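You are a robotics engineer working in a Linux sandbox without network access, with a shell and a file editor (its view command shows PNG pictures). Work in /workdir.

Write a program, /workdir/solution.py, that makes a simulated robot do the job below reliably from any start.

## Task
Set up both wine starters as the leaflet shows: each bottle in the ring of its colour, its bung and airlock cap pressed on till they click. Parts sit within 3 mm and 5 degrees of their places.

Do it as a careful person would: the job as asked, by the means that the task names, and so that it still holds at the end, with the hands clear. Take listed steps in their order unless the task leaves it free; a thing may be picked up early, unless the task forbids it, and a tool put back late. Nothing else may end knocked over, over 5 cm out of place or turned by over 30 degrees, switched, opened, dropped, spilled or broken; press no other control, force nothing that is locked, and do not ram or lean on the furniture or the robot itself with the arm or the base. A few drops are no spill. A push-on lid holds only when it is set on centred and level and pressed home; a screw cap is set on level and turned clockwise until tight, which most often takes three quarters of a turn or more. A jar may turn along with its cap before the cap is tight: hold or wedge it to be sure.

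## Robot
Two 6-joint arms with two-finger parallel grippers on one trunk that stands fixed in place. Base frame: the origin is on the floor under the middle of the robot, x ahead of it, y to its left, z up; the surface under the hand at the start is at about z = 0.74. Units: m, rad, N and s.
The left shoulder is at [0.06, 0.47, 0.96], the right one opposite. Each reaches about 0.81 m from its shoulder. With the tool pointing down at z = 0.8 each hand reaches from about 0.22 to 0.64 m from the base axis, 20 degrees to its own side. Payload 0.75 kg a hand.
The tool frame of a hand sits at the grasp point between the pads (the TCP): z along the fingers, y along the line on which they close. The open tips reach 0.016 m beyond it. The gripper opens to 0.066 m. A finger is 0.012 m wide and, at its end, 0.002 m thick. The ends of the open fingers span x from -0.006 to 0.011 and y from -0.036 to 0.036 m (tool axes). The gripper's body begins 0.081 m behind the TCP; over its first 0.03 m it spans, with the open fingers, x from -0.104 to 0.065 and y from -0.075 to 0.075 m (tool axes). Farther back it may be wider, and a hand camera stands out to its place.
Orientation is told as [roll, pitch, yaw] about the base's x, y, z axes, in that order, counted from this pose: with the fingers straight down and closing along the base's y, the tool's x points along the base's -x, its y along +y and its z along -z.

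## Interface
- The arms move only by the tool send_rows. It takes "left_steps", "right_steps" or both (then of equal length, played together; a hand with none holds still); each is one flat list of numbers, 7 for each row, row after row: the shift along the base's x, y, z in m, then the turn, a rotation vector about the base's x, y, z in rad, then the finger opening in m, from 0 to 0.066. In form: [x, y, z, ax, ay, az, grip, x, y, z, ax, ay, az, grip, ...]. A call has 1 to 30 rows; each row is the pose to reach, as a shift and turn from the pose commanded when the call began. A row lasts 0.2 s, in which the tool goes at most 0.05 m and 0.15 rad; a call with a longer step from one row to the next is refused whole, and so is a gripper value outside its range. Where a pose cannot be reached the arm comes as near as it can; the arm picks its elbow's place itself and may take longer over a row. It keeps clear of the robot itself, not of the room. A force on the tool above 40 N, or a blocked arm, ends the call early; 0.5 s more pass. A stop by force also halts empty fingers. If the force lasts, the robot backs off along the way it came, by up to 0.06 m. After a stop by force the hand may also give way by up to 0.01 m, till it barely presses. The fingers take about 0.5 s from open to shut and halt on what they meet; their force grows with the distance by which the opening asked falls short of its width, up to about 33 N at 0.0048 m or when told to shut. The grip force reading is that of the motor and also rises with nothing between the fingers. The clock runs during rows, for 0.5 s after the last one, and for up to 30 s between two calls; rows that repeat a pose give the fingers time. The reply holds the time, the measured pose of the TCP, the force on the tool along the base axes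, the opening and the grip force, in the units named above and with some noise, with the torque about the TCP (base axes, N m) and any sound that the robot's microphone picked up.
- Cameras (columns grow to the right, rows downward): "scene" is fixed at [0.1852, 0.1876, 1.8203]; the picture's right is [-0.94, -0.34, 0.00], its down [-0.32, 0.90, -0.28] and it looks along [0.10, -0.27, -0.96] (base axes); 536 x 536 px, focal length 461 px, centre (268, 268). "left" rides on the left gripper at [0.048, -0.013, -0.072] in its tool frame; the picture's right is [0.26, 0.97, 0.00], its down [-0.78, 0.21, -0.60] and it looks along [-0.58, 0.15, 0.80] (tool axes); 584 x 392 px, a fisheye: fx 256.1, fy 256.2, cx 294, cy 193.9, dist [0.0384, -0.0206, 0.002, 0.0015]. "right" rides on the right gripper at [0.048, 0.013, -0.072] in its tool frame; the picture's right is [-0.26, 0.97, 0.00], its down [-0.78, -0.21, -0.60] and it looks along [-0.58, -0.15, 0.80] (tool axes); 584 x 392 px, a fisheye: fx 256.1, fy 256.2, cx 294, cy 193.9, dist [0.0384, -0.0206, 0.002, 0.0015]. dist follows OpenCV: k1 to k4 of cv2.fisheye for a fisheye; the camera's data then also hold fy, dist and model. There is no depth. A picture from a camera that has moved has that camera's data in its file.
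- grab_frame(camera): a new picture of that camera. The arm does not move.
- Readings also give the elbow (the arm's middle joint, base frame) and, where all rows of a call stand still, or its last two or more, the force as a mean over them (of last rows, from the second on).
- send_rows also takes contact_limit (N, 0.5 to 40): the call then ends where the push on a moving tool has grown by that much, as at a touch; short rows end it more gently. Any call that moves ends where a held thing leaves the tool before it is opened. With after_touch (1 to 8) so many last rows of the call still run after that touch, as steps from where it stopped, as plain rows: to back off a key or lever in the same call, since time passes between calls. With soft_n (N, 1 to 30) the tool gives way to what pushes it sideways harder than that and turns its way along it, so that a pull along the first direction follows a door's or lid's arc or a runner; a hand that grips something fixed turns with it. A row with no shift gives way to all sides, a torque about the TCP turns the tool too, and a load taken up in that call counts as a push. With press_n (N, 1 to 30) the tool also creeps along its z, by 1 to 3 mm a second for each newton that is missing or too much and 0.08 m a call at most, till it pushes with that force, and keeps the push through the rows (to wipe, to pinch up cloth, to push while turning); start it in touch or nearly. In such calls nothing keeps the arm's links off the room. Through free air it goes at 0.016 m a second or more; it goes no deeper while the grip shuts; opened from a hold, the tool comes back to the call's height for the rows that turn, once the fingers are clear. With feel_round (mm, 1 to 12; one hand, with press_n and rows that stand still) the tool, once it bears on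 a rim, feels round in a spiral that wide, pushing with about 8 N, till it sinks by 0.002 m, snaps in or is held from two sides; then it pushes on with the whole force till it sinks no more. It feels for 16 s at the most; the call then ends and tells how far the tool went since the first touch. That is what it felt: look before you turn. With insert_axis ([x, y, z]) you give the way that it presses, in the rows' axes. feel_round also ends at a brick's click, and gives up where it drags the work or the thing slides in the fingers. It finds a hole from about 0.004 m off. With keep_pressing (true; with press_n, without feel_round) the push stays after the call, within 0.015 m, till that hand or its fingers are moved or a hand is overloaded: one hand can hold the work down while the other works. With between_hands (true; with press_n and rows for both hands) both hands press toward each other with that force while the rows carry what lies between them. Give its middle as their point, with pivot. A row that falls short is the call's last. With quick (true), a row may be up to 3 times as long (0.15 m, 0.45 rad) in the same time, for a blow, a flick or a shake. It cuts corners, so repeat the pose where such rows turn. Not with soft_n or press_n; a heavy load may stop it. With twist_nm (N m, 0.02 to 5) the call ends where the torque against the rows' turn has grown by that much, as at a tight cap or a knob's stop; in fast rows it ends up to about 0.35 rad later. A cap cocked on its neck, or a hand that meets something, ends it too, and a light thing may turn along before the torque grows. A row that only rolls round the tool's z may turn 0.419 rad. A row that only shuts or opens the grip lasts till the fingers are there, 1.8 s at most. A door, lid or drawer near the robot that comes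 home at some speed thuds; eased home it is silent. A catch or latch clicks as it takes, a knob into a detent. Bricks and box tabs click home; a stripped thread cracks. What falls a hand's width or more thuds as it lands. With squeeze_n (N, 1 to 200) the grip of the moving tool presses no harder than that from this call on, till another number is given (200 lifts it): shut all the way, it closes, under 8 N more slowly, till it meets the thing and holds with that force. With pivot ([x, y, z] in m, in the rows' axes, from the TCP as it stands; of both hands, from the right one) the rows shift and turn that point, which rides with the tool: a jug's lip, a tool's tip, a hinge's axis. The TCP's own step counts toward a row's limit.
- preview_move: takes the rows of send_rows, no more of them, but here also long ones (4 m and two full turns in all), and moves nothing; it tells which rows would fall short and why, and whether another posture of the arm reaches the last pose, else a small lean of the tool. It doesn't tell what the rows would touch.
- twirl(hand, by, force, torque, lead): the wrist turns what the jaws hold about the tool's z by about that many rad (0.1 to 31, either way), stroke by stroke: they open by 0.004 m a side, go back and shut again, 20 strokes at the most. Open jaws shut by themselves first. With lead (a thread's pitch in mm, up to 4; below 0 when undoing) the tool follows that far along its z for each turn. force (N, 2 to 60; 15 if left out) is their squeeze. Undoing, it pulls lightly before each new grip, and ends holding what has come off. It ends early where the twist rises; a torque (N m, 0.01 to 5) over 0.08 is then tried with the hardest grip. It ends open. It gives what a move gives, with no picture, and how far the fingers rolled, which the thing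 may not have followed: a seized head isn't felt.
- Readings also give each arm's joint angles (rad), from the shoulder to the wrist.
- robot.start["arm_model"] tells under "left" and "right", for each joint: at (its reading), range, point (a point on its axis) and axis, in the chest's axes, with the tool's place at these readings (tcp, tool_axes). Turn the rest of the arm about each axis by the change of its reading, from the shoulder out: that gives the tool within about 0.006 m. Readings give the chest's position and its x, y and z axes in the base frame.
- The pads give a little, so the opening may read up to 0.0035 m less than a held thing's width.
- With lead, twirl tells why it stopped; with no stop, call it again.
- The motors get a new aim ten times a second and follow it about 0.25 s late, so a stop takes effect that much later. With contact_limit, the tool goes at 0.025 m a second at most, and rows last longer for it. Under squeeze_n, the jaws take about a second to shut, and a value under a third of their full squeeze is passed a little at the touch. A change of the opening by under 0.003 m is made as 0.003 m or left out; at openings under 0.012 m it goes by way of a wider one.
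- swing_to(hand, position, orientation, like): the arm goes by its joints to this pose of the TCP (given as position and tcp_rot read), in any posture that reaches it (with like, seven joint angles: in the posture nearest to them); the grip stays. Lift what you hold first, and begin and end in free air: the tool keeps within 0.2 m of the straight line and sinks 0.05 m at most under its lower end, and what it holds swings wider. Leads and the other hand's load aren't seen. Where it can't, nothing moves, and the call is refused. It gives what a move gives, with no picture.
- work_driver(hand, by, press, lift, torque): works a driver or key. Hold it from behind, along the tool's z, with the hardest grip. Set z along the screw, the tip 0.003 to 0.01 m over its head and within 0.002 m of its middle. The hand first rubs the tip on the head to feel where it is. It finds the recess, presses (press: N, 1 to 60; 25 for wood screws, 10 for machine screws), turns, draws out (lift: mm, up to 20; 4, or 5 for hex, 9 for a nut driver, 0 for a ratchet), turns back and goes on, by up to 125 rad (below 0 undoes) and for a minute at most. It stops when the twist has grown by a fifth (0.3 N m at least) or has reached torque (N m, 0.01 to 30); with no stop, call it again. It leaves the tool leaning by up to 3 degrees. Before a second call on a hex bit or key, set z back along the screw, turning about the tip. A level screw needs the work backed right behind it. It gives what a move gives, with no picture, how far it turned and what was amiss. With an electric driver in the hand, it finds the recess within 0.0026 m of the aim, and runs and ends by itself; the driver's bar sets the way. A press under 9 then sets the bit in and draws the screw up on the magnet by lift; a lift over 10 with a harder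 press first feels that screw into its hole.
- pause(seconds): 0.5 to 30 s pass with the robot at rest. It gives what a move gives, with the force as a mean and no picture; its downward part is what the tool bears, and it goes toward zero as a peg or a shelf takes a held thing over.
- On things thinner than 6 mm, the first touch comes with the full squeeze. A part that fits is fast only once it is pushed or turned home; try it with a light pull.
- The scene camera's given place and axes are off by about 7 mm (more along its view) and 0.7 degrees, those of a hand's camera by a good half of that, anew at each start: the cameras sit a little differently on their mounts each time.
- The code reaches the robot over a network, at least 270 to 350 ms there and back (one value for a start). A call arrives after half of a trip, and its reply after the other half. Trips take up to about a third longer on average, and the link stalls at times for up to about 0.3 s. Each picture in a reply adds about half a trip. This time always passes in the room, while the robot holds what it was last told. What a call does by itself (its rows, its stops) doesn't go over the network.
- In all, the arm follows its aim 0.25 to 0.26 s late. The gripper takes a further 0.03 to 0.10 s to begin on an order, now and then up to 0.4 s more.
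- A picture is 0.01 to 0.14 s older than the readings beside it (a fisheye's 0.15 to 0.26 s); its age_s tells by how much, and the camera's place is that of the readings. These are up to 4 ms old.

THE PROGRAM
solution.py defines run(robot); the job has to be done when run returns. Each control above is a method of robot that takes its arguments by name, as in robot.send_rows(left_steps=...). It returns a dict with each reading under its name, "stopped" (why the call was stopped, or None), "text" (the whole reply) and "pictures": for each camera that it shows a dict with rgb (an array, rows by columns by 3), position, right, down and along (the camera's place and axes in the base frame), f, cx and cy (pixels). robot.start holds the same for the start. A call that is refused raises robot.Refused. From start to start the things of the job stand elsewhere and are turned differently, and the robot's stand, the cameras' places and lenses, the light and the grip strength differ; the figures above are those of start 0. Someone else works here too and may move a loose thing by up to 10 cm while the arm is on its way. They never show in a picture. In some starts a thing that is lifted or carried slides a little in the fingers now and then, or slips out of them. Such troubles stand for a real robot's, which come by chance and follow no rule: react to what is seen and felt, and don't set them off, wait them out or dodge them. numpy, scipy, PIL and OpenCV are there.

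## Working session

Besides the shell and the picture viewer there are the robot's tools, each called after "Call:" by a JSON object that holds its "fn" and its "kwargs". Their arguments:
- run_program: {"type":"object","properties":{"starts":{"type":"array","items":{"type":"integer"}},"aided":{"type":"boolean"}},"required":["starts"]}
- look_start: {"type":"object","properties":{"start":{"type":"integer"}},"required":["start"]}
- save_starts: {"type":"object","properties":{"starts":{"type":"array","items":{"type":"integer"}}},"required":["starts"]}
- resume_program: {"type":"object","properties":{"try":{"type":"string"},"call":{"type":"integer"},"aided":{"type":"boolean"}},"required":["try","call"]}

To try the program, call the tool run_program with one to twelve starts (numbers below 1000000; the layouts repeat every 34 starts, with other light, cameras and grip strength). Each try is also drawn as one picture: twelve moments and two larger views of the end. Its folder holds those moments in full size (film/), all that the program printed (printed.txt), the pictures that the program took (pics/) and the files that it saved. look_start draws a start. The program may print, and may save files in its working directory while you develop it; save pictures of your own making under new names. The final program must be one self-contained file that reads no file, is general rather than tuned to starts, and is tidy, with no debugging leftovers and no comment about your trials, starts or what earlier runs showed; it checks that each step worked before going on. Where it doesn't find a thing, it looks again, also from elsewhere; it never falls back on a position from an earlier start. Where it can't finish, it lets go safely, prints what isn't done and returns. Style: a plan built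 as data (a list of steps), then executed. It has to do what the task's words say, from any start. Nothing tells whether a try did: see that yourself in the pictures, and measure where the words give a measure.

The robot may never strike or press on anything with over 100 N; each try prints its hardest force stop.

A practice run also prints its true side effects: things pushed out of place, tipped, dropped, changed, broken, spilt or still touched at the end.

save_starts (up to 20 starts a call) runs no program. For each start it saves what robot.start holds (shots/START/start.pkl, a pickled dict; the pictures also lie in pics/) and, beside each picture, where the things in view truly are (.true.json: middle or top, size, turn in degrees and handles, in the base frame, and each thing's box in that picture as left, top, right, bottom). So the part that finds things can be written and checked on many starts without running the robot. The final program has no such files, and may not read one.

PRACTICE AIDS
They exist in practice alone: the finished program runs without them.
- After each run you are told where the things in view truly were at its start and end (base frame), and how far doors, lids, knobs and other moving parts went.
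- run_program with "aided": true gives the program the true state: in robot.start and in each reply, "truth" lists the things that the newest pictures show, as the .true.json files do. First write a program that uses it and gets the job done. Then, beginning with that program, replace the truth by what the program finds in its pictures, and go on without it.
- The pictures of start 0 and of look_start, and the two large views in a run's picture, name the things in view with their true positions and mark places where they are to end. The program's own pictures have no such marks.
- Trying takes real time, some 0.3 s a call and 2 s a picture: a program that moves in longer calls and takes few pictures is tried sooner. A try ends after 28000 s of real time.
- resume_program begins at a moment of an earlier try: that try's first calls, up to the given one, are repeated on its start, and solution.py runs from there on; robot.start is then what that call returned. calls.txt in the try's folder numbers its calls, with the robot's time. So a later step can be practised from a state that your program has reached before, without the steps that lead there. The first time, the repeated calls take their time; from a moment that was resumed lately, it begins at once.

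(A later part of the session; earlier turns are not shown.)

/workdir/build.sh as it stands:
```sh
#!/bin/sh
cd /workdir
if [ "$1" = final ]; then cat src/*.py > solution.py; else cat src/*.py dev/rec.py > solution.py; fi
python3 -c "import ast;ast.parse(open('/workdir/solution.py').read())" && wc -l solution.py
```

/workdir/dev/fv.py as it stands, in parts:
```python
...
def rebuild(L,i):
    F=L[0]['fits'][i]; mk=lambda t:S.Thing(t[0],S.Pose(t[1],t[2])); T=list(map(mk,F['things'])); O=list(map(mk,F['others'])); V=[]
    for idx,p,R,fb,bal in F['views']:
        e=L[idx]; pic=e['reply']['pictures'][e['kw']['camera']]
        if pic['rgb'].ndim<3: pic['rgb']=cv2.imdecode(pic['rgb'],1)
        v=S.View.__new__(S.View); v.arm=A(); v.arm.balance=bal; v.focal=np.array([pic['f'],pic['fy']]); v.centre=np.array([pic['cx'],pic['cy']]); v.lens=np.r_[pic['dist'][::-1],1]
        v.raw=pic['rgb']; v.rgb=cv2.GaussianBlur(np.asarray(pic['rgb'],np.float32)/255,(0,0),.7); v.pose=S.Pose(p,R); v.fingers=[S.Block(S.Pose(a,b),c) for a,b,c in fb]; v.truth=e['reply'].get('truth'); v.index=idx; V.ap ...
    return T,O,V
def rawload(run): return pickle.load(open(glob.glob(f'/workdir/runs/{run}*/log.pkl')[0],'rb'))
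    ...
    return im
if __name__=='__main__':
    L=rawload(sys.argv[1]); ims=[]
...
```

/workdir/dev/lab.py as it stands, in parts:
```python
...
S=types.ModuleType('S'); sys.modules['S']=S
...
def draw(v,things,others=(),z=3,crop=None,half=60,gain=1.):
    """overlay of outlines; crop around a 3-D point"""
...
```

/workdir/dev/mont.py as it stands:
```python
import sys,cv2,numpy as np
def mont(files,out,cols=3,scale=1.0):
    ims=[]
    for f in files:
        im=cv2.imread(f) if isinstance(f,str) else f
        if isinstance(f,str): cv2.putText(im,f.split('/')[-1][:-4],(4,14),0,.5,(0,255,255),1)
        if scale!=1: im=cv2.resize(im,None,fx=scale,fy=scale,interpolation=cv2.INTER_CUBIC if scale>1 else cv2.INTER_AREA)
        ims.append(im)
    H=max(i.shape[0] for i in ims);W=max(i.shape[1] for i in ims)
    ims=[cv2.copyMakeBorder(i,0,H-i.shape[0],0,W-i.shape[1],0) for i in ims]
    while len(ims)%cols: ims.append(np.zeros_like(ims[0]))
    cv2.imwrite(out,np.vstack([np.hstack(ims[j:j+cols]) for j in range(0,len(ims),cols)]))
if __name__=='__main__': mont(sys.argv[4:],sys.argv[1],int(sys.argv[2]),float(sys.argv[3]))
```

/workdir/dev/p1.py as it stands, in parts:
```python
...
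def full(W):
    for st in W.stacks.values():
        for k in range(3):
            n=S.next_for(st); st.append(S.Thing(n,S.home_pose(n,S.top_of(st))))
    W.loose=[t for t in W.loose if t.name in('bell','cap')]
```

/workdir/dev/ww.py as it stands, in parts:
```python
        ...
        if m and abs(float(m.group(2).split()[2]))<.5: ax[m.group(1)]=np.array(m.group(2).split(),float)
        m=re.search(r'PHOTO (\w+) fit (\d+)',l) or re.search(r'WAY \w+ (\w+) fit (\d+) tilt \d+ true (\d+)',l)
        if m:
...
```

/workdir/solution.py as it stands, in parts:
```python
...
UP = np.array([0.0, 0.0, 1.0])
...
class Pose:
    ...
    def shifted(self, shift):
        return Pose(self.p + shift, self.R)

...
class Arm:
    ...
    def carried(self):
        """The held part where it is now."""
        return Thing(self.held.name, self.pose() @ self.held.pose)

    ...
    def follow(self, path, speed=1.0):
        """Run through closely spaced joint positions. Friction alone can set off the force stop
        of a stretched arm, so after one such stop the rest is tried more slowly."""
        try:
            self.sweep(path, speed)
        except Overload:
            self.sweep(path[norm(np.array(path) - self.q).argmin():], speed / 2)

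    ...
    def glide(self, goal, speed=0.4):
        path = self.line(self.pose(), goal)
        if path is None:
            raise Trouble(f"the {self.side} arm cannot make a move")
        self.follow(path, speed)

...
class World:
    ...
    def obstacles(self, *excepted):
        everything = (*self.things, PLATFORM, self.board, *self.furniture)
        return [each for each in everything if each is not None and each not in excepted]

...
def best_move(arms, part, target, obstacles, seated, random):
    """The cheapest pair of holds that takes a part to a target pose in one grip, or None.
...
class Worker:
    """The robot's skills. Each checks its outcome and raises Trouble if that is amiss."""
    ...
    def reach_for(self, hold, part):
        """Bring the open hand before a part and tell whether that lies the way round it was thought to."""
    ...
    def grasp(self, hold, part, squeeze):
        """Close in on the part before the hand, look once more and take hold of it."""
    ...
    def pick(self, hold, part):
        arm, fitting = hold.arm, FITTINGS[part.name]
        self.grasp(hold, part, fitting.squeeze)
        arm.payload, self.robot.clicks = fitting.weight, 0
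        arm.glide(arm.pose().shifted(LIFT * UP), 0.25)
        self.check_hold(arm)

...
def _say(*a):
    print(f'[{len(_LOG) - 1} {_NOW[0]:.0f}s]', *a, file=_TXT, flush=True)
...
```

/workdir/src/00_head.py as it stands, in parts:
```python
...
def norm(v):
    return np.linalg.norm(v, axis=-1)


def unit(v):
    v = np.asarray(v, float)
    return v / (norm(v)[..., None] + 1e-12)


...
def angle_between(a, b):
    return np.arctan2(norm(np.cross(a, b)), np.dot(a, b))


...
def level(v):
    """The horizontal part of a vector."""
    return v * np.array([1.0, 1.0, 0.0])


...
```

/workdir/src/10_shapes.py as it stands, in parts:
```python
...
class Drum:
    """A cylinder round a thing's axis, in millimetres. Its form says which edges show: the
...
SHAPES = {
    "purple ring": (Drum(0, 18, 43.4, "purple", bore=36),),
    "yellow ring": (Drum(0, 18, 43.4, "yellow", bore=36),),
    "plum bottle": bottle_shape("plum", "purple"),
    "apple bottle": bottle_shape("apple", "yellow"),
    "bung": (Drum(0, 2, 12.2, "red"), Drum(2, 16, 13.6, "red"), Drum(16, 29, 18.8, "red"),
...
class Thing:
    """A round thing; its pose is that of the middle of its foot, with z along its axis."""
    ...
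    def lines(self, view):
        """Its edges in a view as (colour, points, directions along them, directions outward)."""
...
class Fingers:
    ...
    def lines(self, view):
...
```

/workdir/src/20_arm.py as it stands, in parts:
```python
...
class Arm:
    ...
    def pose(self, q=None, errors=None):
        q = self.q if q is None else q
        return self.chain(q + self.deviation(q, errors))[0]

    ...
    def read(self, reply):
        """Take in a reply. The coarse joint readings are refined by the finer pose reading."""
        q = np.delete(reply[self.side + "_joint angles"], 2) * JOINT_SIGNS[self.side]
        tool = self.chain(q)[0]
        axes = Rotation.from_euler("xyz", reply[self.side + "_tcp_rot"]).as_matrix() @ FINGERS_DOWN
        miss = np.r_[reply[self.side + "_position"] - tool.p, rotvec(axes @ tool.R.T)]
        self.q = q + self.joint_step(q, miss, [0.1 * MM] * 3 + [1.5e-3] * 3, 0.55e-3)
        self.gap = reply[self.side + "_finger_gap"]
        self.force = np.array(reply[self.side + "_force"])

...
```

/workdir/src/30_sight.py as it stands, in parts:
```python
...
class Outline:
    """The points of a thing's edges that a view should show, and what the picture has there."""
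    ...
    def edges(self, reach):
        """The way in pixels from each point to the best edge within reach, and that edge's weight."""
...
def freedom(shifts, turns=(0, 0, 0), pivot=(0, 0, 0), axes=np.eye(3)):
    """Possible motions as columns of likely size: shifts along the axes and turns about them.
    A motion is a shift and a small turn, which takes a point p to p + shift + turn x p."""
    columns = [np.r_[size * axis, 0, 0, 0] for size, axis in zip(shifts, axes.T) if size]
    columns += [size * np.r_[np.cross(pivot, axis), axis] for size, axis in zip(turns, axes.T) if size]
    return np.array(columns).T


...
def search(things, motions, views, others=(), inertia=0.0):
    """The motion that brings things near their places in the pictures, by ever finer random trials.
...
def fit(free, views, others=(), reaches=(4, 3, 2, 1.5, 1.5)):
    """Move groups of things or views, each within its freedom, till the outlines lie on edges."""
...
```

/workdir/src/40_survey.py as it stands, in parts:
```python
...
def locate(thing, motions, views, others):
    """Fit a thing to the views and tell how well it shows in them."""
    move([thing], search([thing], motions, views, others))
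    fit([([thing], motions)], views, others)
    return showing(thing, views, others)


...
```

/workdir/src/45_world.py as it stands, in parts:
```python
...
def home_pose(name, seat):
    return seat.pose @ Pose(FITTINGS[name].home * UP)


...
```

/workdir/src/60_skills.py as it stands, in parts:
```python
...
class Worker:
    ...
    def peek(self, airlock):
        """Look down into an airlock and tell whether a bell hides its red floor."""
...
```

```bash
cd /workdir/dev; cat lab.py | head -60; cat fv2.py; grep -n "peek red" /workdir/runs/029*/trace.txt | cut -c1-150 | head -20
```

```text
"""offline access to recorded runs"""
import sys,pickle,glob,numpy as np,cv2,time
sys.path.insert(0,'/workdir/dev')
from mont import mont
np.set_printoptions(precision=2,suppress=True,linewidth=200)
import types
S=types.ModuleType('S'); sys.modules['S']=S
for f in sorted(glob.glob('/workdir/src/*.py')): exec(compile(open(f).read(),f,'exec'),S.__dict__)
def load(run):
    L=pickle.load(open(glob.glob(f'/workdir/runs/{run}/log.pkl')[0],'rb'))
    for e in L[1:]:
        for p in (e.get('reply',{}).get('pictures') or {}).values(): p['rgb']=cv2.imdecode(p['rgb'],1)
    return L
class Fake:
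    class Refused(Exception): pass
    def __init__(s,L): s.start=L[0]['reply']
def views(run):
    L=load(run); robot=S.Robot(Fake(L)); V=[]; truth={}
    for i,e in enumerate(L):
        r=e.get('reply') or {}
        if 'left_position' in r: robot.take_in(r)
        for t in r.get('truth') or []:
            if not any(u['name']==t['name'] and np.linalg.norm(np.subtract(u['centre'],t['centre']))<.01 for u in truth.values()): truth[len(truth)]=t
        if e['name']=='grab_frame' and e['kw']['camera'] in('left','right'):
            c=e['kw']['camera']; a=robot.arms[c=='right']; v=S.View(r['pictures'][c],a); v.index=i; v.truth=r.get('truth'); v.raw=r['pictures'][c]['rgb']; V.append(v)
    return robot,V,list(truth.values()),L
def bgr(v): return np.ascontiguousarray(v.raw[:,:,::-1])
SURVEYS=['012_start25','012_start3']+[f'013_start{i}' for i in(0,6,7,8,20,23,29,31)]
def draw(v,things,others=(),z=3,crop=None,half=60,gain=1.):
    """overlay of outlines; crop around a 3-D point"""
    im=np.clip(v.raw[:,:,::-1]*v.arm.balance[::-1]*gain,0,255).astype(np.uint8); o=np.zeros(2)
    if crop is not None:
        c=v.project(np.array(crop,float)); o=np.round(c-half); im=cv2.getRectSubPix(im,(2*half,2*half),tuple(map(float,o+half-.5)))
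    im=cv2.resize(im,None,fx=z,fy=z,interpolation=cv2.INTER_CUBIC)
    for t in things:
        O=S.Outline(t,v,others)
        if not len(O): continue
        w,g=O.edges(1.5)
        for p,a,b in zip(O.pixels,w,g):
            cv2.circle(im,tuple(np.round(((p-o+.5)*z-.5)*16).astype(int)),int(16*max(1,z/3)),(0,255,0) if b>.3 and abs(a)<1.1 else (255,0,255),-1,cv2.LINE_AA,4)
    return im
def true_things(truth):
    out=[]
    for t in truth:
        n={'bored bung':'bung','airlock':'airlock','airlock bell':'bell','airlock cap':'cap','plum starter bottle':'plum bottle','apple starter bottle':'apple bottle'}.get(t['name']); c=np.array(t['centre'])
        if n:
            th=S.Thing(n,S.Pose(c)); th.pose=S.Pose(c-[0,0,th.height/2]); th.tilt=t['tilt']; out.append(th)
        if t['name']=='bottle board':
            a=np.radians(t['yaw']); d=np.array([np.cos(a),np.sin(a),0])*.07; c=np.r_[c[:2],.754]+np.array([-np.sin(a),np.cos(a),0])*.004
            out+=[S.Thing('purple ring',S.Pose(c-d)),S.Thing('yellow ring',S.Pose(c+d))]
    return out
def calibrated(run):
    robot,V,truth,L=views(run); T=true_things(truth)
    for a,(e,p,R,b) in zip(robot.arms,pickle.load(open(f'/workdir/dev/c_{run}.pkl','rb'))): a.errors=e; a.mount=S.Pose(p,R); a.balance=b
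    for v in V: v.place()
    return robot,V,T,truth
"""fv2.py run:fit[p] ... : tiles centred on the first thing, half-size in mm by env H"""
from fv import *
import os
H=float(os.environ.get('H',50))*1e-3; ims=[]; cache={}
for a in sys.argv[1:]:
    run,f=a.split(':')
    if run not in cache: cache={run:rawload(run)}
    L=cache[run]; T,O,V=rebuild(L,int(f.strip('p')))
    for v in V:
        c=T[0].middle; half=int(np.clip(H/S.norm(c-v.pose.p)*256,20,190))
        im=cv2.resize(draw(v,[] if 'p' in f else T,[t for t in O+T if not(T[0].name=='bell' and t.name=='airlock')],z=200/half,crop=c,half=half),(400,400))
        if v.pose.R[2,1]>0: im=np.ascontiguousarray(im[::-1,::-1])
        cv2.putText(im,f'{a} #{v.index}',(4,16),0,.5,(255,255,0),1); ims.append(im)
n=4 if len(ims)>3 else len(ims); ims+=[0*ims[0]]*(-len(ims)%n)
cv2.imwrite('/workdir/v/m.png',np.vstack([np.hstack(ims[i:i+n]) for i in range(0,len(ims),n)]))
/workdir/runs/029_start10/trace.txt:372:[441 720s]   peek red 1.0 TRUE [ 2. -1. 11.] err [-1.7  0.8 -0.5]
/workdir/runs/029_start10/trace.txt:414:[489 813s]   peek red 1.0 TRUE [ 1.  0. 11.] err [-1.  -0.1 -0.5]
/workdir/runs/029_start14/trace.txt:453:[572 993s]   peek red 1.0 TRUE [ 1. -1. 11.] err [-0.9  1.  -0.5]
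/workdir/runs/029_start14/trace.txt:504:[626 1087s]   peek red 1.0 TRUE [ 2.  1. 11.] err [-1.8 -1.2 -0.5]
/workdir/runs/029_start16/trace.txt:360:[435 773s]   peek red 1.0 TRUE [ 1. -1. 11.] err [-0.8  1.  -0.5]
/workdir/runs/029_start16/trace.txt:402:[481 862s]   peek red 1.0 TRUE [ 1.  2. 11.] err [-1.  -2.  -0.5]
/workdir/runs/029_start19/trace.txt:379:[457 762s]   peek red 1.0 TRUE [ 1. -1. 11.] err [-0.9  0.8 -0.5]
/workdir/runs/029_start19/trace.txt:426:[508 852s]   peek red 1.0 TRUE [ 1.  2. 11.] err [-0.8 -1.7 -0.5]
/workdir/runs/029_start2/trace.txt:374:[453 758s]   peek red 1.0 TRUE [ 0. -1. 11.] err [ 0.1  0.8 -0.5]
/workdir/runs/029_start2/trace.txt:420:[505 857s]   peek red 1.0 TRUE [ 2.  2. 10.] err [-1.7 -1.7  0.5]
/workdir/runs/029_start25/trace.txt:422:[551 945s]   peek red 0.0 
/workdir/runs/029_start25/trace.txt:471:[605 1037s]   peek red 1.0 TRUE [ 3.  1. 11.] err [-2.7 -0.9 -0.5]
/workdir/runs/029_start25/trace.txt:529:[665 1144s]   peek red 1.0 TRUE [-1. -1. 11.] err [ 1.2  0.7 -0.5]
/workdir/runs/029_start5/trace.txt:377:[452 742s]   peek red 1.0 TRUE [ 2. -1. 10.] err [-1.9  0.7  0.5]
/workdir/runs/029_start5/trace.txt:438:[518 855s]   peek red 1.0 TRUE [ 3. -1. 11.] err [-2.7  0.9 -0.5]
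/workdir/runs/029_start8/trace.txt:396:[451 786s]   peek red 1.0 TRUE [ 3.  1. 11.] err [-2.9 -1.1 -0.5]
/workdir/runs/029_start8/trace.txt:445:[505 884s]   peek red 1.0 TRUE [ 2.  1. 11.] err [-1.9 -0.7 -0.5]
```

```bash
cd /workdir/dev; cat fv.py; cat > b3.py <<'EOF'
from fv import *
import re
def peeks(pattern):
    for f in sorted(glob.glob(f'/workdir/runs/{pattern}/trace.txt')):
        run=f.split('/')[-2]; lines=open(f).read().split('\n'); L=None
        for i,l in enumerate(lines):
            m=re.search(r'peek red 1.0 TRUE \[(.*?)\]',l)
            if m:
                L=L or rawload(run); n=int(re.search(r'fit (\d+)',lines[i-1]).group(1))
                T,O,V=rebuild(L,n); yield run,n,T[0],V[0],np.array(m.group(1).split(),float)
if __name__=='__main__':
    ims=[]
    for run,n,a,v,t in peeks(sys.argv[1]):
        c=a.pose@(a.height*S.UP); half=int(.022/S.norm(c-v.pose.p)*256)
        im=cv2.resize(draw(v,[],z=130/half,crop=c,half=half),(260,260)); cv2.putText(im,f'{run[4:]} {t[:2]} d{S.norm(c-v.pose.p):.2f}',(2,14),0,.45,(255,255,0),1); ims.append(im)
    n=6; ims=ims[:18]; ims+=[0*ims[0]]*(-len(ims)%n)
    cv2.imwrite('/workdir/v/m.png',np.vstack([np.hstack(ims[i:i+n]) for i in range(0,len(ims),n)]))
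EOF
python3 b3.py '029*'
```

```text
"""fv.py run fit-numbers... : overlays of recorded fits"""
from lab import *
class A: pass
def rebuild(L,i):
    F=L[0]['fits'][i]; mk=lambda t:S.Thing(t[0],S.Pose(t[1],t[2])); T=list(map(mk,F['things'])); O=list(map(mk,F['others'])); V=[]
    for idx,p,R,fb,bal in F['views']:
        e=L[idx]; pic=e['reply']['pictures'][e['kw']['camera']]
        if pic['rgb'].ndim<3: pic['rgb']=cv2.imdecode(pic['rgb'],1)
        v=S.View.__new__(S.View); v.arm=A(); v.arm.balance=bal; v.focal=np.array([pic['f'],pic['fy']]); v.centre=np.array([pic['cx'],pic['cy']]); v.lens=np.r_[pic['dist'][::-1],1]
        v.raw=pic['rgb']; v.rgb=cv2.GaussianBlur(np.asarray(pic['rgb'],np.float32)/255,(0,0),.7); v.pose=S.Pose(p,R); v.fingers=[S.Block(S.Pose(a,b),c) for a,b,c in fb]; v.truth=e['reply'].get('truth'); v.index=idx; V.append(v)
    return T,O,V
def rawload(run): return pickle.load(open(glob.glob(f'/workdir/runs/{run}*/log.pkl')[0],'rb'))
def tile(v,T,O,size=400,plain=False,zoom=1.):
    pts=np.vstack([t.pose@t.surface for t in T]); px=v.project(pts); ok=v.covers(px); 
    if ok.sum()>3: px=px[ok]
    c=(px.max(0)+px.min(0))/2; half=int(max((px.max(0)-px.min(0)).max()/2/zoom+12,25)); z=size/(2*half)
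    ray=v.rays(c[None])[0]
    im=draw(v,[] if plain else T,O+T,z=z,crop=v.pose.p+.1*ray,half=half); im=cv2.resize(im,(size,size))
    if v.pose.R[2,1]>0: im=np.ascontiguousarray(im[::-1,::-1])
    return im
if __name__=='__main__':
    L=rawload(sys.argv[1]); ims=[]
    for a in sys.argv[2:]:
        plain='p' in a; top='t' in a; i=int(a.strip('pt')); T,O,V=rebuild(L,i)
        for v in V:
            im=tile(v,T,O,plain=plain) if not top else None
            if top:
                im=tile(v,T[:1],O+T[1:],plain=plain,zoom=.6) if plain else None
                if im is None:
                    pts=T[0].pose.p; half=int(np.clip(0.045/S.norm(pts-v.pose.p)*256,25,150)); im=cv2.resize(draw(v,T,O+T,z=200/half,crop=pts,half=half),(400,400))
                    if v.pose.R[2,1]>0: im=np.ascontiguousarray(im[::-1,::-1])
            cv2.putText(im,f'{a} #{v.index}',(4,16),0,.55,(255,255,0),1); ims.append(im)
    n=4 if len(ims)>6 else min(3,len(ims)); ims+=[0*ims[0]]*(-len(ims)%n)
    cv2.imwrite('/workdir/v/m.png',np.vstack([np.hstack(ims[i:i+n]) for i in range(0,len(ims),n)]))
```

View /workdir/v/m.png

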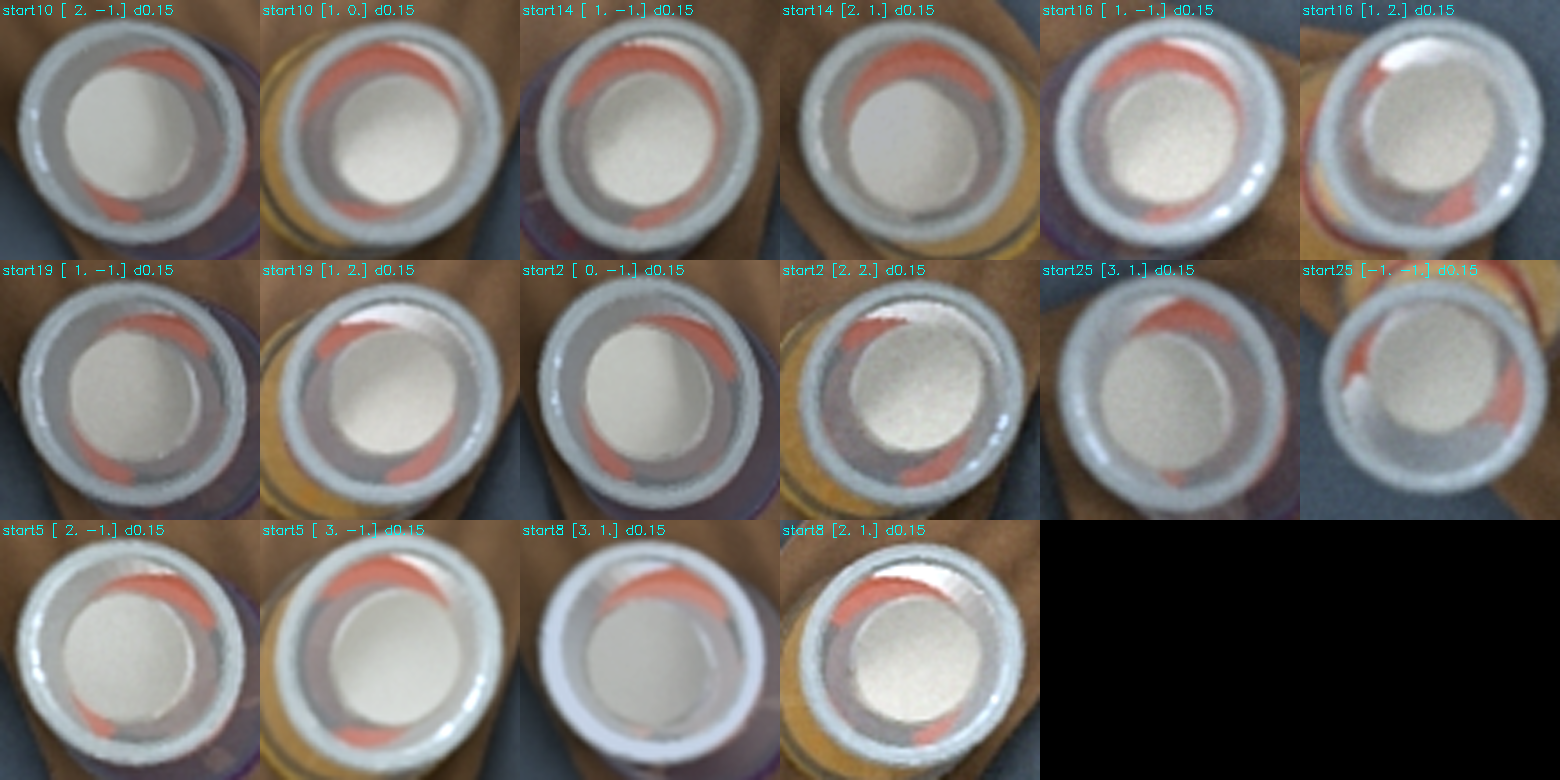

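```bash
cd /workdir/dev; cat > b4.py <<'EOF'
from b3 import *
S.SHAPES['top']=(S.Drum(29.3,29.3,10.6,'white','face'),)
S.SHAPES['rim']=(S.Drum(77,77,18.1,'white','face',14.9),)
ims=[];R=[]
for run,n,a,v,t in peeks(sys.argv[1]):
    rim=S.Thing('rim',a.pose); S.fit([([rim],S.freedom([.002]*3))],[v],())
    b=S.Thing('top',S.home_pose('bell',rim)); sh=S.locate(b,S.freedom([.002,.002,0]),[v],())
    d=(b.middle-S.Thing('top',S.home_pose('bell',rim)).middle)[:2]*1e3
    dip=np.degrees(S.angle_between(v.pose.p-b.middle,S.UP))
    O=S.Outline(b,v); w,g=O.edges(1.5)
    print(run,t[:2],d.round(1),'r %.1f'%S.norm(d),'show %.1f'%sh,'dip %.0f'%dip,'grow %.2f'%np.average(w,weights=g)); R.append(np.r_[d,t[:2],S.norm(d)])
    c=a.pose@(a.height*S.UP); half=int(.022/S.norm(c-v.pose.p)*256)
    ims.append(cv2.resize(draw(v,[rim,b],z=130/half,crop=c,half=half),(260,260)))
R=np.array(R); print('mean est',R[:,:2].mean(0),'mean true',R[:,2:4].mean(0),'sd diff',(R[:,:2]-R[:,2:4]).std(0)); print(np.sort(R[:,4]).round(1))
n=6; ims=ims[:12]; ims+=[0*ims[0]]*(-len(ims)%n)
cv2.imwrite('/workdir/v/m.png',np.vstack([np.hstack(ims[i:i+n]) for i in range(0,len(ims),n)]))
EOF
python3 b4.py '02[4789]*' | tail -32
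```

```text
027_start21 [-1.  0.] [-1.1 -0.5] r 1.2 show 1.5 dip 15 grow 0.59
027_start23 [ 0. -1.] [ 0.2 -0.2] r 0.2 show 0.8 dip 4 grow 1.14
027_start23 [ 3. -1.] [1.5 0.1] r 1.5 show 1.1 dip 10 grow -0.26
027_start32 [-1. -2.] [-0.8 -1.5] r 1.7 show 0.4 dip 3 grow 1.24
027_start32 [2. 0.] [1.7 0.4] r 1.8 show 1.1 dip 3 grow 0.97
028_start22 [2. 1.] [1.3 1. ] r 1.7 show 1.2 dip 4 grow 0.92
028_start22 [0. 2.] [-0.2  2.5] r 2.5 show 1.1 dip 4 grow 1.03
028_start24 [ 1. -3.] [ 0.7 -2.3] r 2.4 show 1.5 dip 4 grow 0.90
028_start24 [-2.  0.] [-2.5  1. ] r 2.7 show 1.2 dip 2 grow 0.64
028_start28 [ 0. -1.] [0.8 0.1] r 0.8 show 1.7 dip 4 grow 0.83
028_start28 [1. 0.] [1.1 0.3] r 1.2 show 1.3 dip 4 grow 0.76
028_start30 [2. 0.] [2.  0.1] r 2.0 show 1.2 dip 10 grow 0.85
028_start30 [1. 1.] [0.3 1.5] r 1.5 show 1.3 dip 3 grow 0.79
029_start10 [ 2. -1.] [ 1.2 -0.6] r 1.4 show 1.2 dip 3 grow 1.06
029_start10 [1. 0.] [ 1.8 -0.3] r 1.8 show 1.7 dip 3 grow 0.80
029_start14 [ 1. -1.] [ 1.  -0.2] r 1.0 show 1.4 dip 3 grow 0.91
029_start14 [2. 1.] [2.1 1.5] r 2.6 show 1.3 dip 3 grow 0.75
029_start16 [ 1. -1.] [ 1.1 -0. ] r 1.1 show 1.3 dip 3 grow 0.93
029_start16 [1. 2.] [1.1 2.6] r 2.8 show 1.0 dip 9 grow 0.87
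029_start19 [ 1. -1.] [ 0.8 -0.2] r 0.8 show 1.2 dip 3 grow 1.02
029_start19 [1. 2.] [1.  1.2] r 1.5 show 1.4 dip 4 grow 0.55
029_start2 [ 0. -1.] [ 0.9 -0.6] r 1.1 show 1.2 dip 3 grow 1.03
029_start2 [2. 2.] [1.3 1.9] r 2.3 show 1.1 dip 3 grow 0.84
029_start25 [3. 1.] [2.1 0.8] r 2.2 show 1.2 dip 4 grow 1.04
029_start25 [-1. -1.] [-0.6 -0.3] r 0.7 show 0.9 dip 10 grow 0.86
029_start5 [ 2. -1.] [ 1.1 -0.2] r 1.2 show 1.1 dip 3 grow 1.01
029_start5 [ 3. -1.] [2.  0.1] r 2.0 show 1.8 dip 4 grow 0.81
029_start8 [3. 1.] [1.5 0.1] r 1.5 show 1.2 dip 4 grow 0.44
029_start8 [2. 1.] [1.5 0.4] r 1.6 show 1.3 dip 3 grow 0.76
mean est [0.92 0.15] mean true [ 1.09 -0.15] sd diff [0.6  0.58]
[0.2 0.7 0.7 0.7 0.8 0.8 0.8 0.8 0.8 0.8 1.  1.  1.1 1.1 1.1 1.2 1.2 1.2 1.2 1.2 1.4 1.4 1.5 1.5 1.5 1.5 1.5 1.6 1.7 1.7 1.8 1.8 1.8 1.9 2.  2.  2.  2.  2.2 2.2 2.3 2.4 2.5 2.5 2.5 2.5 2.6 2.6 2.7
 2.7 2.8 2.9 3.1 3.2]
```

View /workdir/v/m.png

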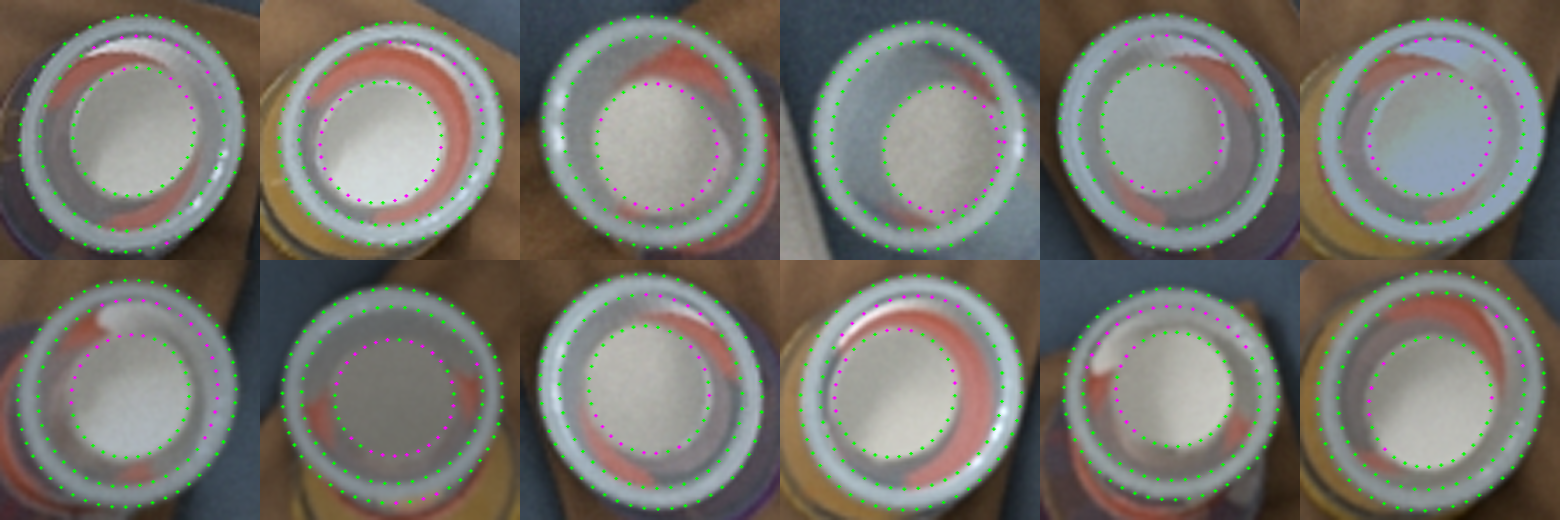

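```bash
cd /workdir; cat > dev/play.py <<'EOF'

# ---- experiment: how far can a bell shift on the tube
PLAN = [PLAN[0], PLAN[2], PLAN[4], PLAN[6]]
_withdraw = Worker.withdraw
def _exp(w):
    stack = w.world.stacks['purple']
    if len(stack) < 5 or getattr(w, 'done', 0): return _withdraw(w)
    w.done = 1
    stack.pop(); part = stack.pop(); w.world.loose.append(part)
    ob = w.world.obstacles(part, *stack[-2:])
    ch = best_move(w.arms, part, part.pose, (ob, ob), True, w.whim); arm = ch.pick.arm
    w.reach_for(ch.pick, part); w.grasp(ch.pick, part, 20)
    arm.glide(arm.pose().shifted(0.07 * UP), 0.2)
    def rel():
        for cam in (arm.side, 'scene'):
            T = w.robot.grab_frame(camera=cam).get('truth') or []
            a = [t for t in T if t['name'] == 'airlock' and t['centre'][2] > .9]; b = [t for t in T if t['name'] == 'airlock bell' and t['centre'][2] > .9]
            if a and b: return np.subtract(b[0]['centre'], a[0]['centre']) * 1e3, a[0]['tilt'], b[0]['tilt']
    q0 = arm.q.copy()
    for target in (40, 60, 75):
        for k in range(40):
            if np.degrees(angle_between(arm.carried.pose.axis, UP)) > target: break
            q = arm.q.copy(); q[4] -= 0.08; q[1] -= 0.0; arm.follow([q], 0.3)
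        for k in range(10):
            q = arm.q.copy(); q[0] += 0.013 * (1 if k < 5 else -1); q[1] += 0.007 * (-1) ** (k // 2); arm.follow([q], 0.3)
            r = rel(); ax = arm.carried.pose.axis
            if r: _say('PLAY', target, r, 'axis', (ax * 100).round(), 'along %.2f' % (r[0] @ ax), 'across', (r[0] - (r[0] @ ax) * ax).round(1))
    raise SystemExit
Worker.withdraw = _exp
EOF
./build.sh; cat dev/play.py >> solution.py
```

```text
2111 solution.py
```

Call:
{"fn": "run_program", "kwargs": {"starts": [10], "aided": true}}

```text
start 10: the program ran to its end; ended at 588 s after 371 calls; force stops 0; side effects: starter lock0 is still touched; picture: runs/030_start10/film.png
truly, at the start (base frame, m): bottle board middle [0.393, 0.014, 0.756], turned -82.0 degrees; plum starter bottle middle [0.534, 0.185, 0.819], turned 15.0 degrees; airlock middle [0.482, -0.169, 0.779], turned 176.0 degrees; airlock bell middle [0.267, -0.155, 0.755], turned 45.0 degrees; apple starter bottle middle [0.408, 0.32, 0.819], turned 12.0 degrees; airlock middle [0.307, -0.34, 0.779], turned 67.0 degrees; airlock bell middle [0.535, -0.091, 0.755], turned -53.0 degrees; bored bung middle [0.237, 0.29, 0.754], turned 102.0 degrees; airlock cap middle [0.219, 0.034, 0.746], turned 138.0 degrees; bored bung middle [0.245, 0.103, 0.754], turned -178.0 degrees; airlock cap middle [0.533, -0.325, 0.746], turned 47.0 degrees; drilled block middle [0.435, -0.275, 0.754], turned -90.0 degrees; starters leaflet middle [0.71, -0.103, 0.873], turned -91.0 degrees
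truly, at the end (base frame, m): bottle board middle [0.393, 0.014, 0.756], turned -82.0 degrees; plum starter bottle middle [0.388, 0.082, 0.833], turned -5.0 degrees; airlock middle [0.474, -0.03, 1.241], turned 107.0 degrees; airlock bell middle [0.267, -0.155, 0.755], turned 45.0 degrees; apple starter bottle middle [0.408, 0.32, 0.819], turned 12.0 degrees; airlock middle [0.307, -0.34, 0.779], turned 67.0 degrees; airlock bell middle [0.467, -0.021, 1.241], turned -122.0 degrees; bored bung middle [0.388, 0.082, 0.911], turned -158.0 degrees; airlock cap middle [0.219, 0.034, 0.746], turned 138.0 degrees; bored bung middle [0.245, 0.103, 0.754], turned -178.0 degrees; airlock cap middle [0.533, -0.325, 0.746], turned 47.0 degrees; drilled block middle [0.435, -0.275, 0.754], turned -90.0 degrees
```

```bash
cd /workdir; grep PLAY runs/030_start10/trace.txt | cut -c1-170
```

```text
[305 507s] PLAY 40 (array([-7.,  7.,  6.]), 40, 40) axis [-41.  50.  76.] along 10.96 across [-2.5  1.5 -2.3]
[307 509s] PLAY 40 (array([-7.,  7.,  6.]), 40, 40) axis [-42.  49.  77.] along 10.94 across [-2.4  1.7 -2.4]
[309 512s] PLAY 40 (array([-6.,  7.,  6.]), 40, 40) axis [-43.  48.  76.] along 10.54 across [-1.5  1.9 -2. ]
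[311 514s] PLAY 40 (array([-7.,  6.,  6.]), 40, 40) axis [-44.  48.  76.] along 10.50 across [-2.4  1.  -2. ]
[313 516s] PLAY 40 (array([-7.,  7.,  6.]), 40, 40) axis [-44.  47.  76.] along 10.98 across [-2.2  1.8 -2.4]
[315 518s] PLAY 40 (array([-7.,  7.,  7.]), 40, 40) axis [-44.  48.  76.] along 11.73 across [-1.9  1.4 -2. ]
[317 520s] PLAY 40 (array([-6.,  7.,  6.]), 41, 41) axis [-43.  49.  76.] along 10.56 across [-1.4  1.9 -2. ]
[319 522s] PLAY 40 (array([-7.,  7.,  7.]), 41, 41) axis [-43.  49.  76.] along 11.74 across [-2.   1.2 -1.9]
[321 525s] PLAY 40 (array([-6.,  7.,  6.]), 40, 40) axis [-42.  49.  76.] along 10.54 across [-1.6  1.8 -2. ]
[323 527s] PLAY 40 (array([-6.,  7.,  7.]), 40, 40) axis [-41.  50.  77.] along 11.28 across [-1.4  1.4 -1.7]
[330 539s] PLAY 60 (array([-7.,  8.,  3.]), 63, 63) axis [-59.  67.  46.] along 10.82 across [-0.7  0.8 -2. ]
[332 541s] PLAY 60 (array([-8.,  8.,  3.]), 62, 62) axis [-59.  66.  46.] along 11.40 across [-1.2  0.5 -2.3]
[334 544s] PLAY 60 (array([-8.,  8.,  2.]), 63, 63) axis [-61.  65.  46.] along 10.97 across [-1.4  0.9 -3. ]
[336 546s] PLAY 60 (array([-8.,  8.,  3.]), 63, 63) axis [-61.  64.  46.] along 11.43 across [-1.   0.6 -2.2]
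[338 548s] PLAY 60 (array([-8.,  7.,  3.]), 63, 63) axis [-62.  63.  46.] along 10.80 across [-1.3  0.1 -1.9]
[340 550s] PLAY 60 (array([-8.,  8.,  2.]), 63, 63) axis [-61.  64.  46.] along 10.95 across [-1.3  1.  -3.1]
[342 553s] PLAY 60 (array([-8.,  9.,  3.]), 63, 63) axis [-60.  65.  46.] along 12.07 across [-0.7  1.1 -2.5]
[344 555s] PLAY 60 (array([-8.,  8.,  3.]), 63, 63) axis [-60.  66.  46.] along 11.41 across [-1.2  0.5 -2.3]
[346 557s] PLAY 60 (array([-7.,  8.,  2.]), 62, 62) axis [-59.  67.  46.] along 10.35 across [-0.9  1.1 -2.8]
[348 559s] PLAY 60 (array([-7.,  8.,  3.]), 62, 62) axis [-58.  67.  47.] along 10.80 across [-0.8  0.8 -2.1]
[353 567s] PLAY 75 (array([-8.,  8.,  0.]), 76, 76) axis [-62.  74.  25.] along 10.91 across [-1.2 -0.1 -2.7]
[355 570s] PLAY 75 (array([-8.,  8.,  0.]), 76, 76) axis [-63.  74.  25.] along 10.92 across [-1.1 -0.  -2.7]
[357 572s] PLAY 75 (array([-8.,  9.,  0.]), 76, 76) axis [-64.  73.  25.] along 11.67 across [-0.6  0.5 -2.9]
[359 574s] PLAY 75 (array([-8.,  9.,  0.]), 76, 76) axis [-64.  73.  24.] along 11.69 across [-0.5  0.5 -2.8]
[361 576s] PLAY 75 (array([-8.,  9.,  0.]), 76, 76) axis [-65.  72.  24.] along 11.69 across [-0.4  0.6 -2.8]
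[363 579s] PLAY 75 (array([-8.,  8., -1.]), 76, 76) axis [-64.  73.  24.] along 10.73 across [-1.1  0.2 -3.5]
[365 581s] PLAY 75 (array([-7.,  8.,  0.]), 76, 76) axis [-63.  74.  24.] along 10.33 across [-0.5  0.4 -2.4]
[367 583s] PLAY 75 (array([-7.,  9.,  0.]), 77, 77) axis [-62.  75.  23.] along 11.09 across [-0.1  0.7 -2.6]
[369 586s] PLAY 75 (array([-7.,  9.,  0.]), 77, 77) axis [-61.  76.  23.] along 11.09 across [-0.2  0.6 -2.6]
[371 588s] PLAY 75 (array([-7.,  9.,  0.]), 76, 76) axis [-60.  76.  24.] along 11.08 across [-0.3  0.6 -2.6]
```

```bash
cd /workdir/dev; cat > b5.py <<'EOF'
from b3 import *
S.SHAPES['top']=(S.Drum(29.3,29.3,11,'white','face'),)
S.SHAPES['rim']=(S.Drum(77,77,18.1,'white','face',14.9),)
R=[]; last=None
for run,n,a,v,t in peeks(sys.argv[1]):
    if run!=last: L=rawload(run); lines=open(f'/workdir/runs/{run}/trace.txt').read().split('\n'); last=run
    rim=S.Thing('rim',a.pose); S.fit([([rim],S.freedom([.002]*3))],[v],())
    b=S.Thing('top',S.home_pose('bell',rim)); sh=S.locate(b,S.freedom([.002,.002,0]),[v],())
    d=(b.middle-S.Thing('top',S.home_pose('bell',rim)).middle)*1e3
    k=next(i for i,l in enumerate(lines) if f'fit {n} ' in l)
    lg=max(i for i in range(k) if 'let_go' in lines[i]); fin=max(i for i in range(k) if 'finish' in lines[i])
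    if k-lg>6 or lg-fin>16: continue
    c=int(re.match(r'\[(\d+)',lines[lg]).group(1)); side='left' if 'left_steps' in L[c]['kw'] else 'right'
    Rt=S.Rotation.from_euler('xyz',L[c]['reply'][side+'_tcp_rot']).as_matrix()@S.FINGERS_DOWN
    y=S.unit(S.level(Rt[:,1])); x=np.cross(y,S.UP); H=np.array([x,y]); pitch=np.degrees(S.angle_between(Rt[:,2],-S.UP))
    def rel(e):
        T=e['reply'].get('truth') or []
        for b in T:
            if b['name']=='airlock bell' and b['centre'][2]>.94:
                for q in T:
                    if q['name']=='airlock' and S.norm(np.subtract(q['centre'],a.middle))<.01 and S.norm(np.subtract(q['centre'],b['centre'])[:2])<.01: return np.subtract(b['centre'],q['centre'])*1e3,b['tilt'],q['tilt']
    r=rel(L[c])
    m=re.search(r'step \[(.*?)\]',lines[lg-1]); est=np.array(m.group(1).split(),float) if m else np.full(3,np.nan)
    me=max(i for i in range(k) if ' err [' in lines[i] and 'peek' not in lines[i]); err=np.array(re.search(r'err \[(.*?)\]',lines[me]).group(1).split(),float)
    if r is None: continue
    sg=np.array([1,1 if side=='left' else -1])
    row=np.r_[pitch,H@est*sg,-H@err*sg,H@r[0]*sg,H@t*sg,H@d*sg,r[1],r[2],lg-fin-2]; R.append(row)
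    print(run[:3],run[9:].ljust(2),side[0],row.round(1))
R=np.array(R); print('pitch est(2) measerr(2) pre(2) post(2) peek(2) tilts steps'); print(np.nanmean(R,0)); print(np.nanstd(R,0))
for nm,x in (('pre-est',R[:,5:7]-R[:,1:3]),('post-pre',R[:,7:9]-R[:,5:7]),('peek-est',R[:,9:11]-R[:,1:3]),('peek-pre',R[:,9:11]-R[:,5:7])): print(nm,np.nanmean(x,0),np.nanstd(x,0))
EOF
python3 b5.py '02[4789]*' | tail -36
```

```text
024 11 r [34.1 -0.2 -0.6  0.8  0.   0.8  0.6  1.5  1.3  1.3 -0.1  3.   1.   8. ]
024 11 l [33.2  0.2 -0.1  0.3  0.4  1.4  0.3  1.7 -1.   1.1 -1.2  2.   1.   0. ]
024 12 r [32.6 -0.3 -0.3 -0.7 -0.4  0.  -0.   0.6  0.8  1.7  0.6  3.   0.   4. ]
024 12 l [51.3 -0.3  0.1 -0.3  1.1  0.   0.   0.6  0.8 -2.4 -0.3  3.   1.   2. ]
024 13 r [39.2  0.2 -0.3  0.3 -0.1  0.6  0.8 -0.3  2.8 -0.3  2.   2.   1.   0. ]
024 13 r [34.4 -0.1 -0.  -0.2  0.8  1.4  0.1  2.   0.9  1.   0.5  4.   1.   0. ]
024 3  r [34.1  nan  nan -0.3 -0.1  1.4 -0.2  2.8 -0.3  2.7  0.3  3.   1.  -1. ]
024 3  l [40.7  0.1 -0.1 -0.8 -0.6  0.   0.   1.4 -0.1  1.6 -0.2  5.   0.   1. ]
024 4  l [32.8 -0.2  0.5  0.5 -0.5  1.4 -0.1  1.4 -0.1  1.2 -0.1  2.   1.   0. ]
024 4  r [31.9  0.5  0.2  0.4  0.3  2.2  0.5 -1.5 -1.3 -1.4 -1.3  4.   2.   2. ]
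024 6  r [43.1 -0.   0.5  0.6 -0.1  0.8  0.6  2.2  0.5  3.   0.2  4.   0.   3. ]
024 6  r [37.3  nan  nan -0.7 -0.8 -0.9  2.1 -0.9  2.1 -0.2  2.   3.   3.  -1. ]
024 7  r [56.2 -0.2  0.2  0.3 -0.9  0.  -0.   0.1  1.4 -0.5  0.7  1.   1.   0. ]
024 7  r [34.3  0.4  0.2 -0.4  0.3  0.  -0.   1.4 -0.1  1.1 -0.2  2.   1.  10. ]
024 9  r [42.3 -0.4  0.2 -0.1 -0.2  0.7  0.7  2.1  0.6  2.7  0.   3.   0.   4. ]
024 9  r [34.6  0.  -0.3 -0.8  0.6  0.  -0.   0.2  3.6  0.6  2.5  2.   1.   0. ]
027 15 r [43.5  0.1  0.1  0.2 -1.4  0.6 -0.8  2.  -1.   2.1 -0.5  3.   0.   0. ]
027 15 r [43.8 -0.8  0.9 -0.3 -0.4 -0.1  1.4 -0.9  3.5  0.2  2.8  3.   0.  11. ]
027 17 r [35.1 -0.6 -0.  -0.5  0.5 -0.7  0.7 -0.   1.4  0.1  0.8  2.   1.   2. ]
027 17 l [60.8 -0.6  0.2 -1.4 -0.7 -2.2  0.2 -3.6 -0.2 -2.9  0.2  4.   0.   1. ]
027 18 l [29.6 -0.2 -0.  -0.4  0.1  0.   0.   1.4 -0.2  0.6  0.3  2.   1.   1. ]
027 18 r [30.   nan  nan -0.3 -0.   0.6  0.8  2.8  0.3  2.4  0.4  4.   1.  -1. ]
027 20 l [35.1 -0.1 -0.4  0.3  0.5  0.8 -0.6  1.4  0.2  0.8  0.7  2.   1.   1. ]
027 20 r [57.9 -0.5 -0.3 -0.3  0.5 -1.   0.2 -1.   0.2 -1.4 -0.2  3.   1.   8. ]
027 21 r [33.8 -0.  -0.3 -0.3  0.7  0.8  0.7  0.1  1.4  0.6  0.5  1.   0.   5. ]
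027 21 r [59.8 -0.  -0.4  0.1 -1.3  0.4 -1.4 -0.5 -0.9 -1.1 -0.8  3.   1.   3. ]
027 23 r [54.7 -0.1 -0.1 -0.3 -0.1  0.  -0.  -0.9  0.3 -0.1  0.2  1.   0.   2. ]
027 23 l [40.9 -0.1  0.2  1.  -0.2  2.2  0.3  3.   0.9  1.5  1.   6.   2.   0. ]
027 32 r [31.9 -0.1  0.5 -0.4  0.5  0.4  1.4  1.8  0.9  1.6  0.4  3.   0.   1. ]Traceback (most recent call last):
  File "/workdir/dev/b5.py", line 14, in <module>
    Rt=S.Rotation.from_euler('xyz',L[c]['reply'][side+'_tcp_rot']).as_matrix()@S.FINGERS_DOWN
                                   ~~~~~~~~~~~~~^^^^^^^^^^^^^^^^^
KeyError: 'right_tcp_rot'
```

```bash
cd /workdir/dev; sed -i "s/^    c=int(re.match(r'\\\\\[(\\\\d+)',lines\[lg\]).group(1)); side=.*/    c=int(re.match(r'\\\\[(\\\\d+)',lines[lg]).group(1)); side='left' if 'left_steps' in L[c+1]['kw'] else 'right'\n    if side+'_tcp_rot' not in L[c]['reply']: continue/" b5.py; python3 b5.py '02[4789]*' | tail -8
```

```text
029 8  r [31.1 -0.7  0.  -0.3  1.   0.5  0.9  1.9  1.2  1.2  0.8  3.   1.   0. ]
pitch est(2) measerr(2) pre(2) post(2) peek(2) tilts steps
[39.76 -0.11  0.02 -0.05 -0.02  0.43  0.38  0.89  0.74  0.78  0.44  2.96  0.93  2.02]
[9.14 0.31 0.33 0.58 0.65 0.98 0.8  1.41 1.19 1.3  0.92 1.25 0.71 3.17]
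pre-est [0.58 0.27] [0.94 0.71]
post-pre [0.47 0.36] [1.09 0.88]
peek-est [0.8  0.39] [1.32 0.92]
peek-pre [0.35 0.06] [1.19 0.82]
```

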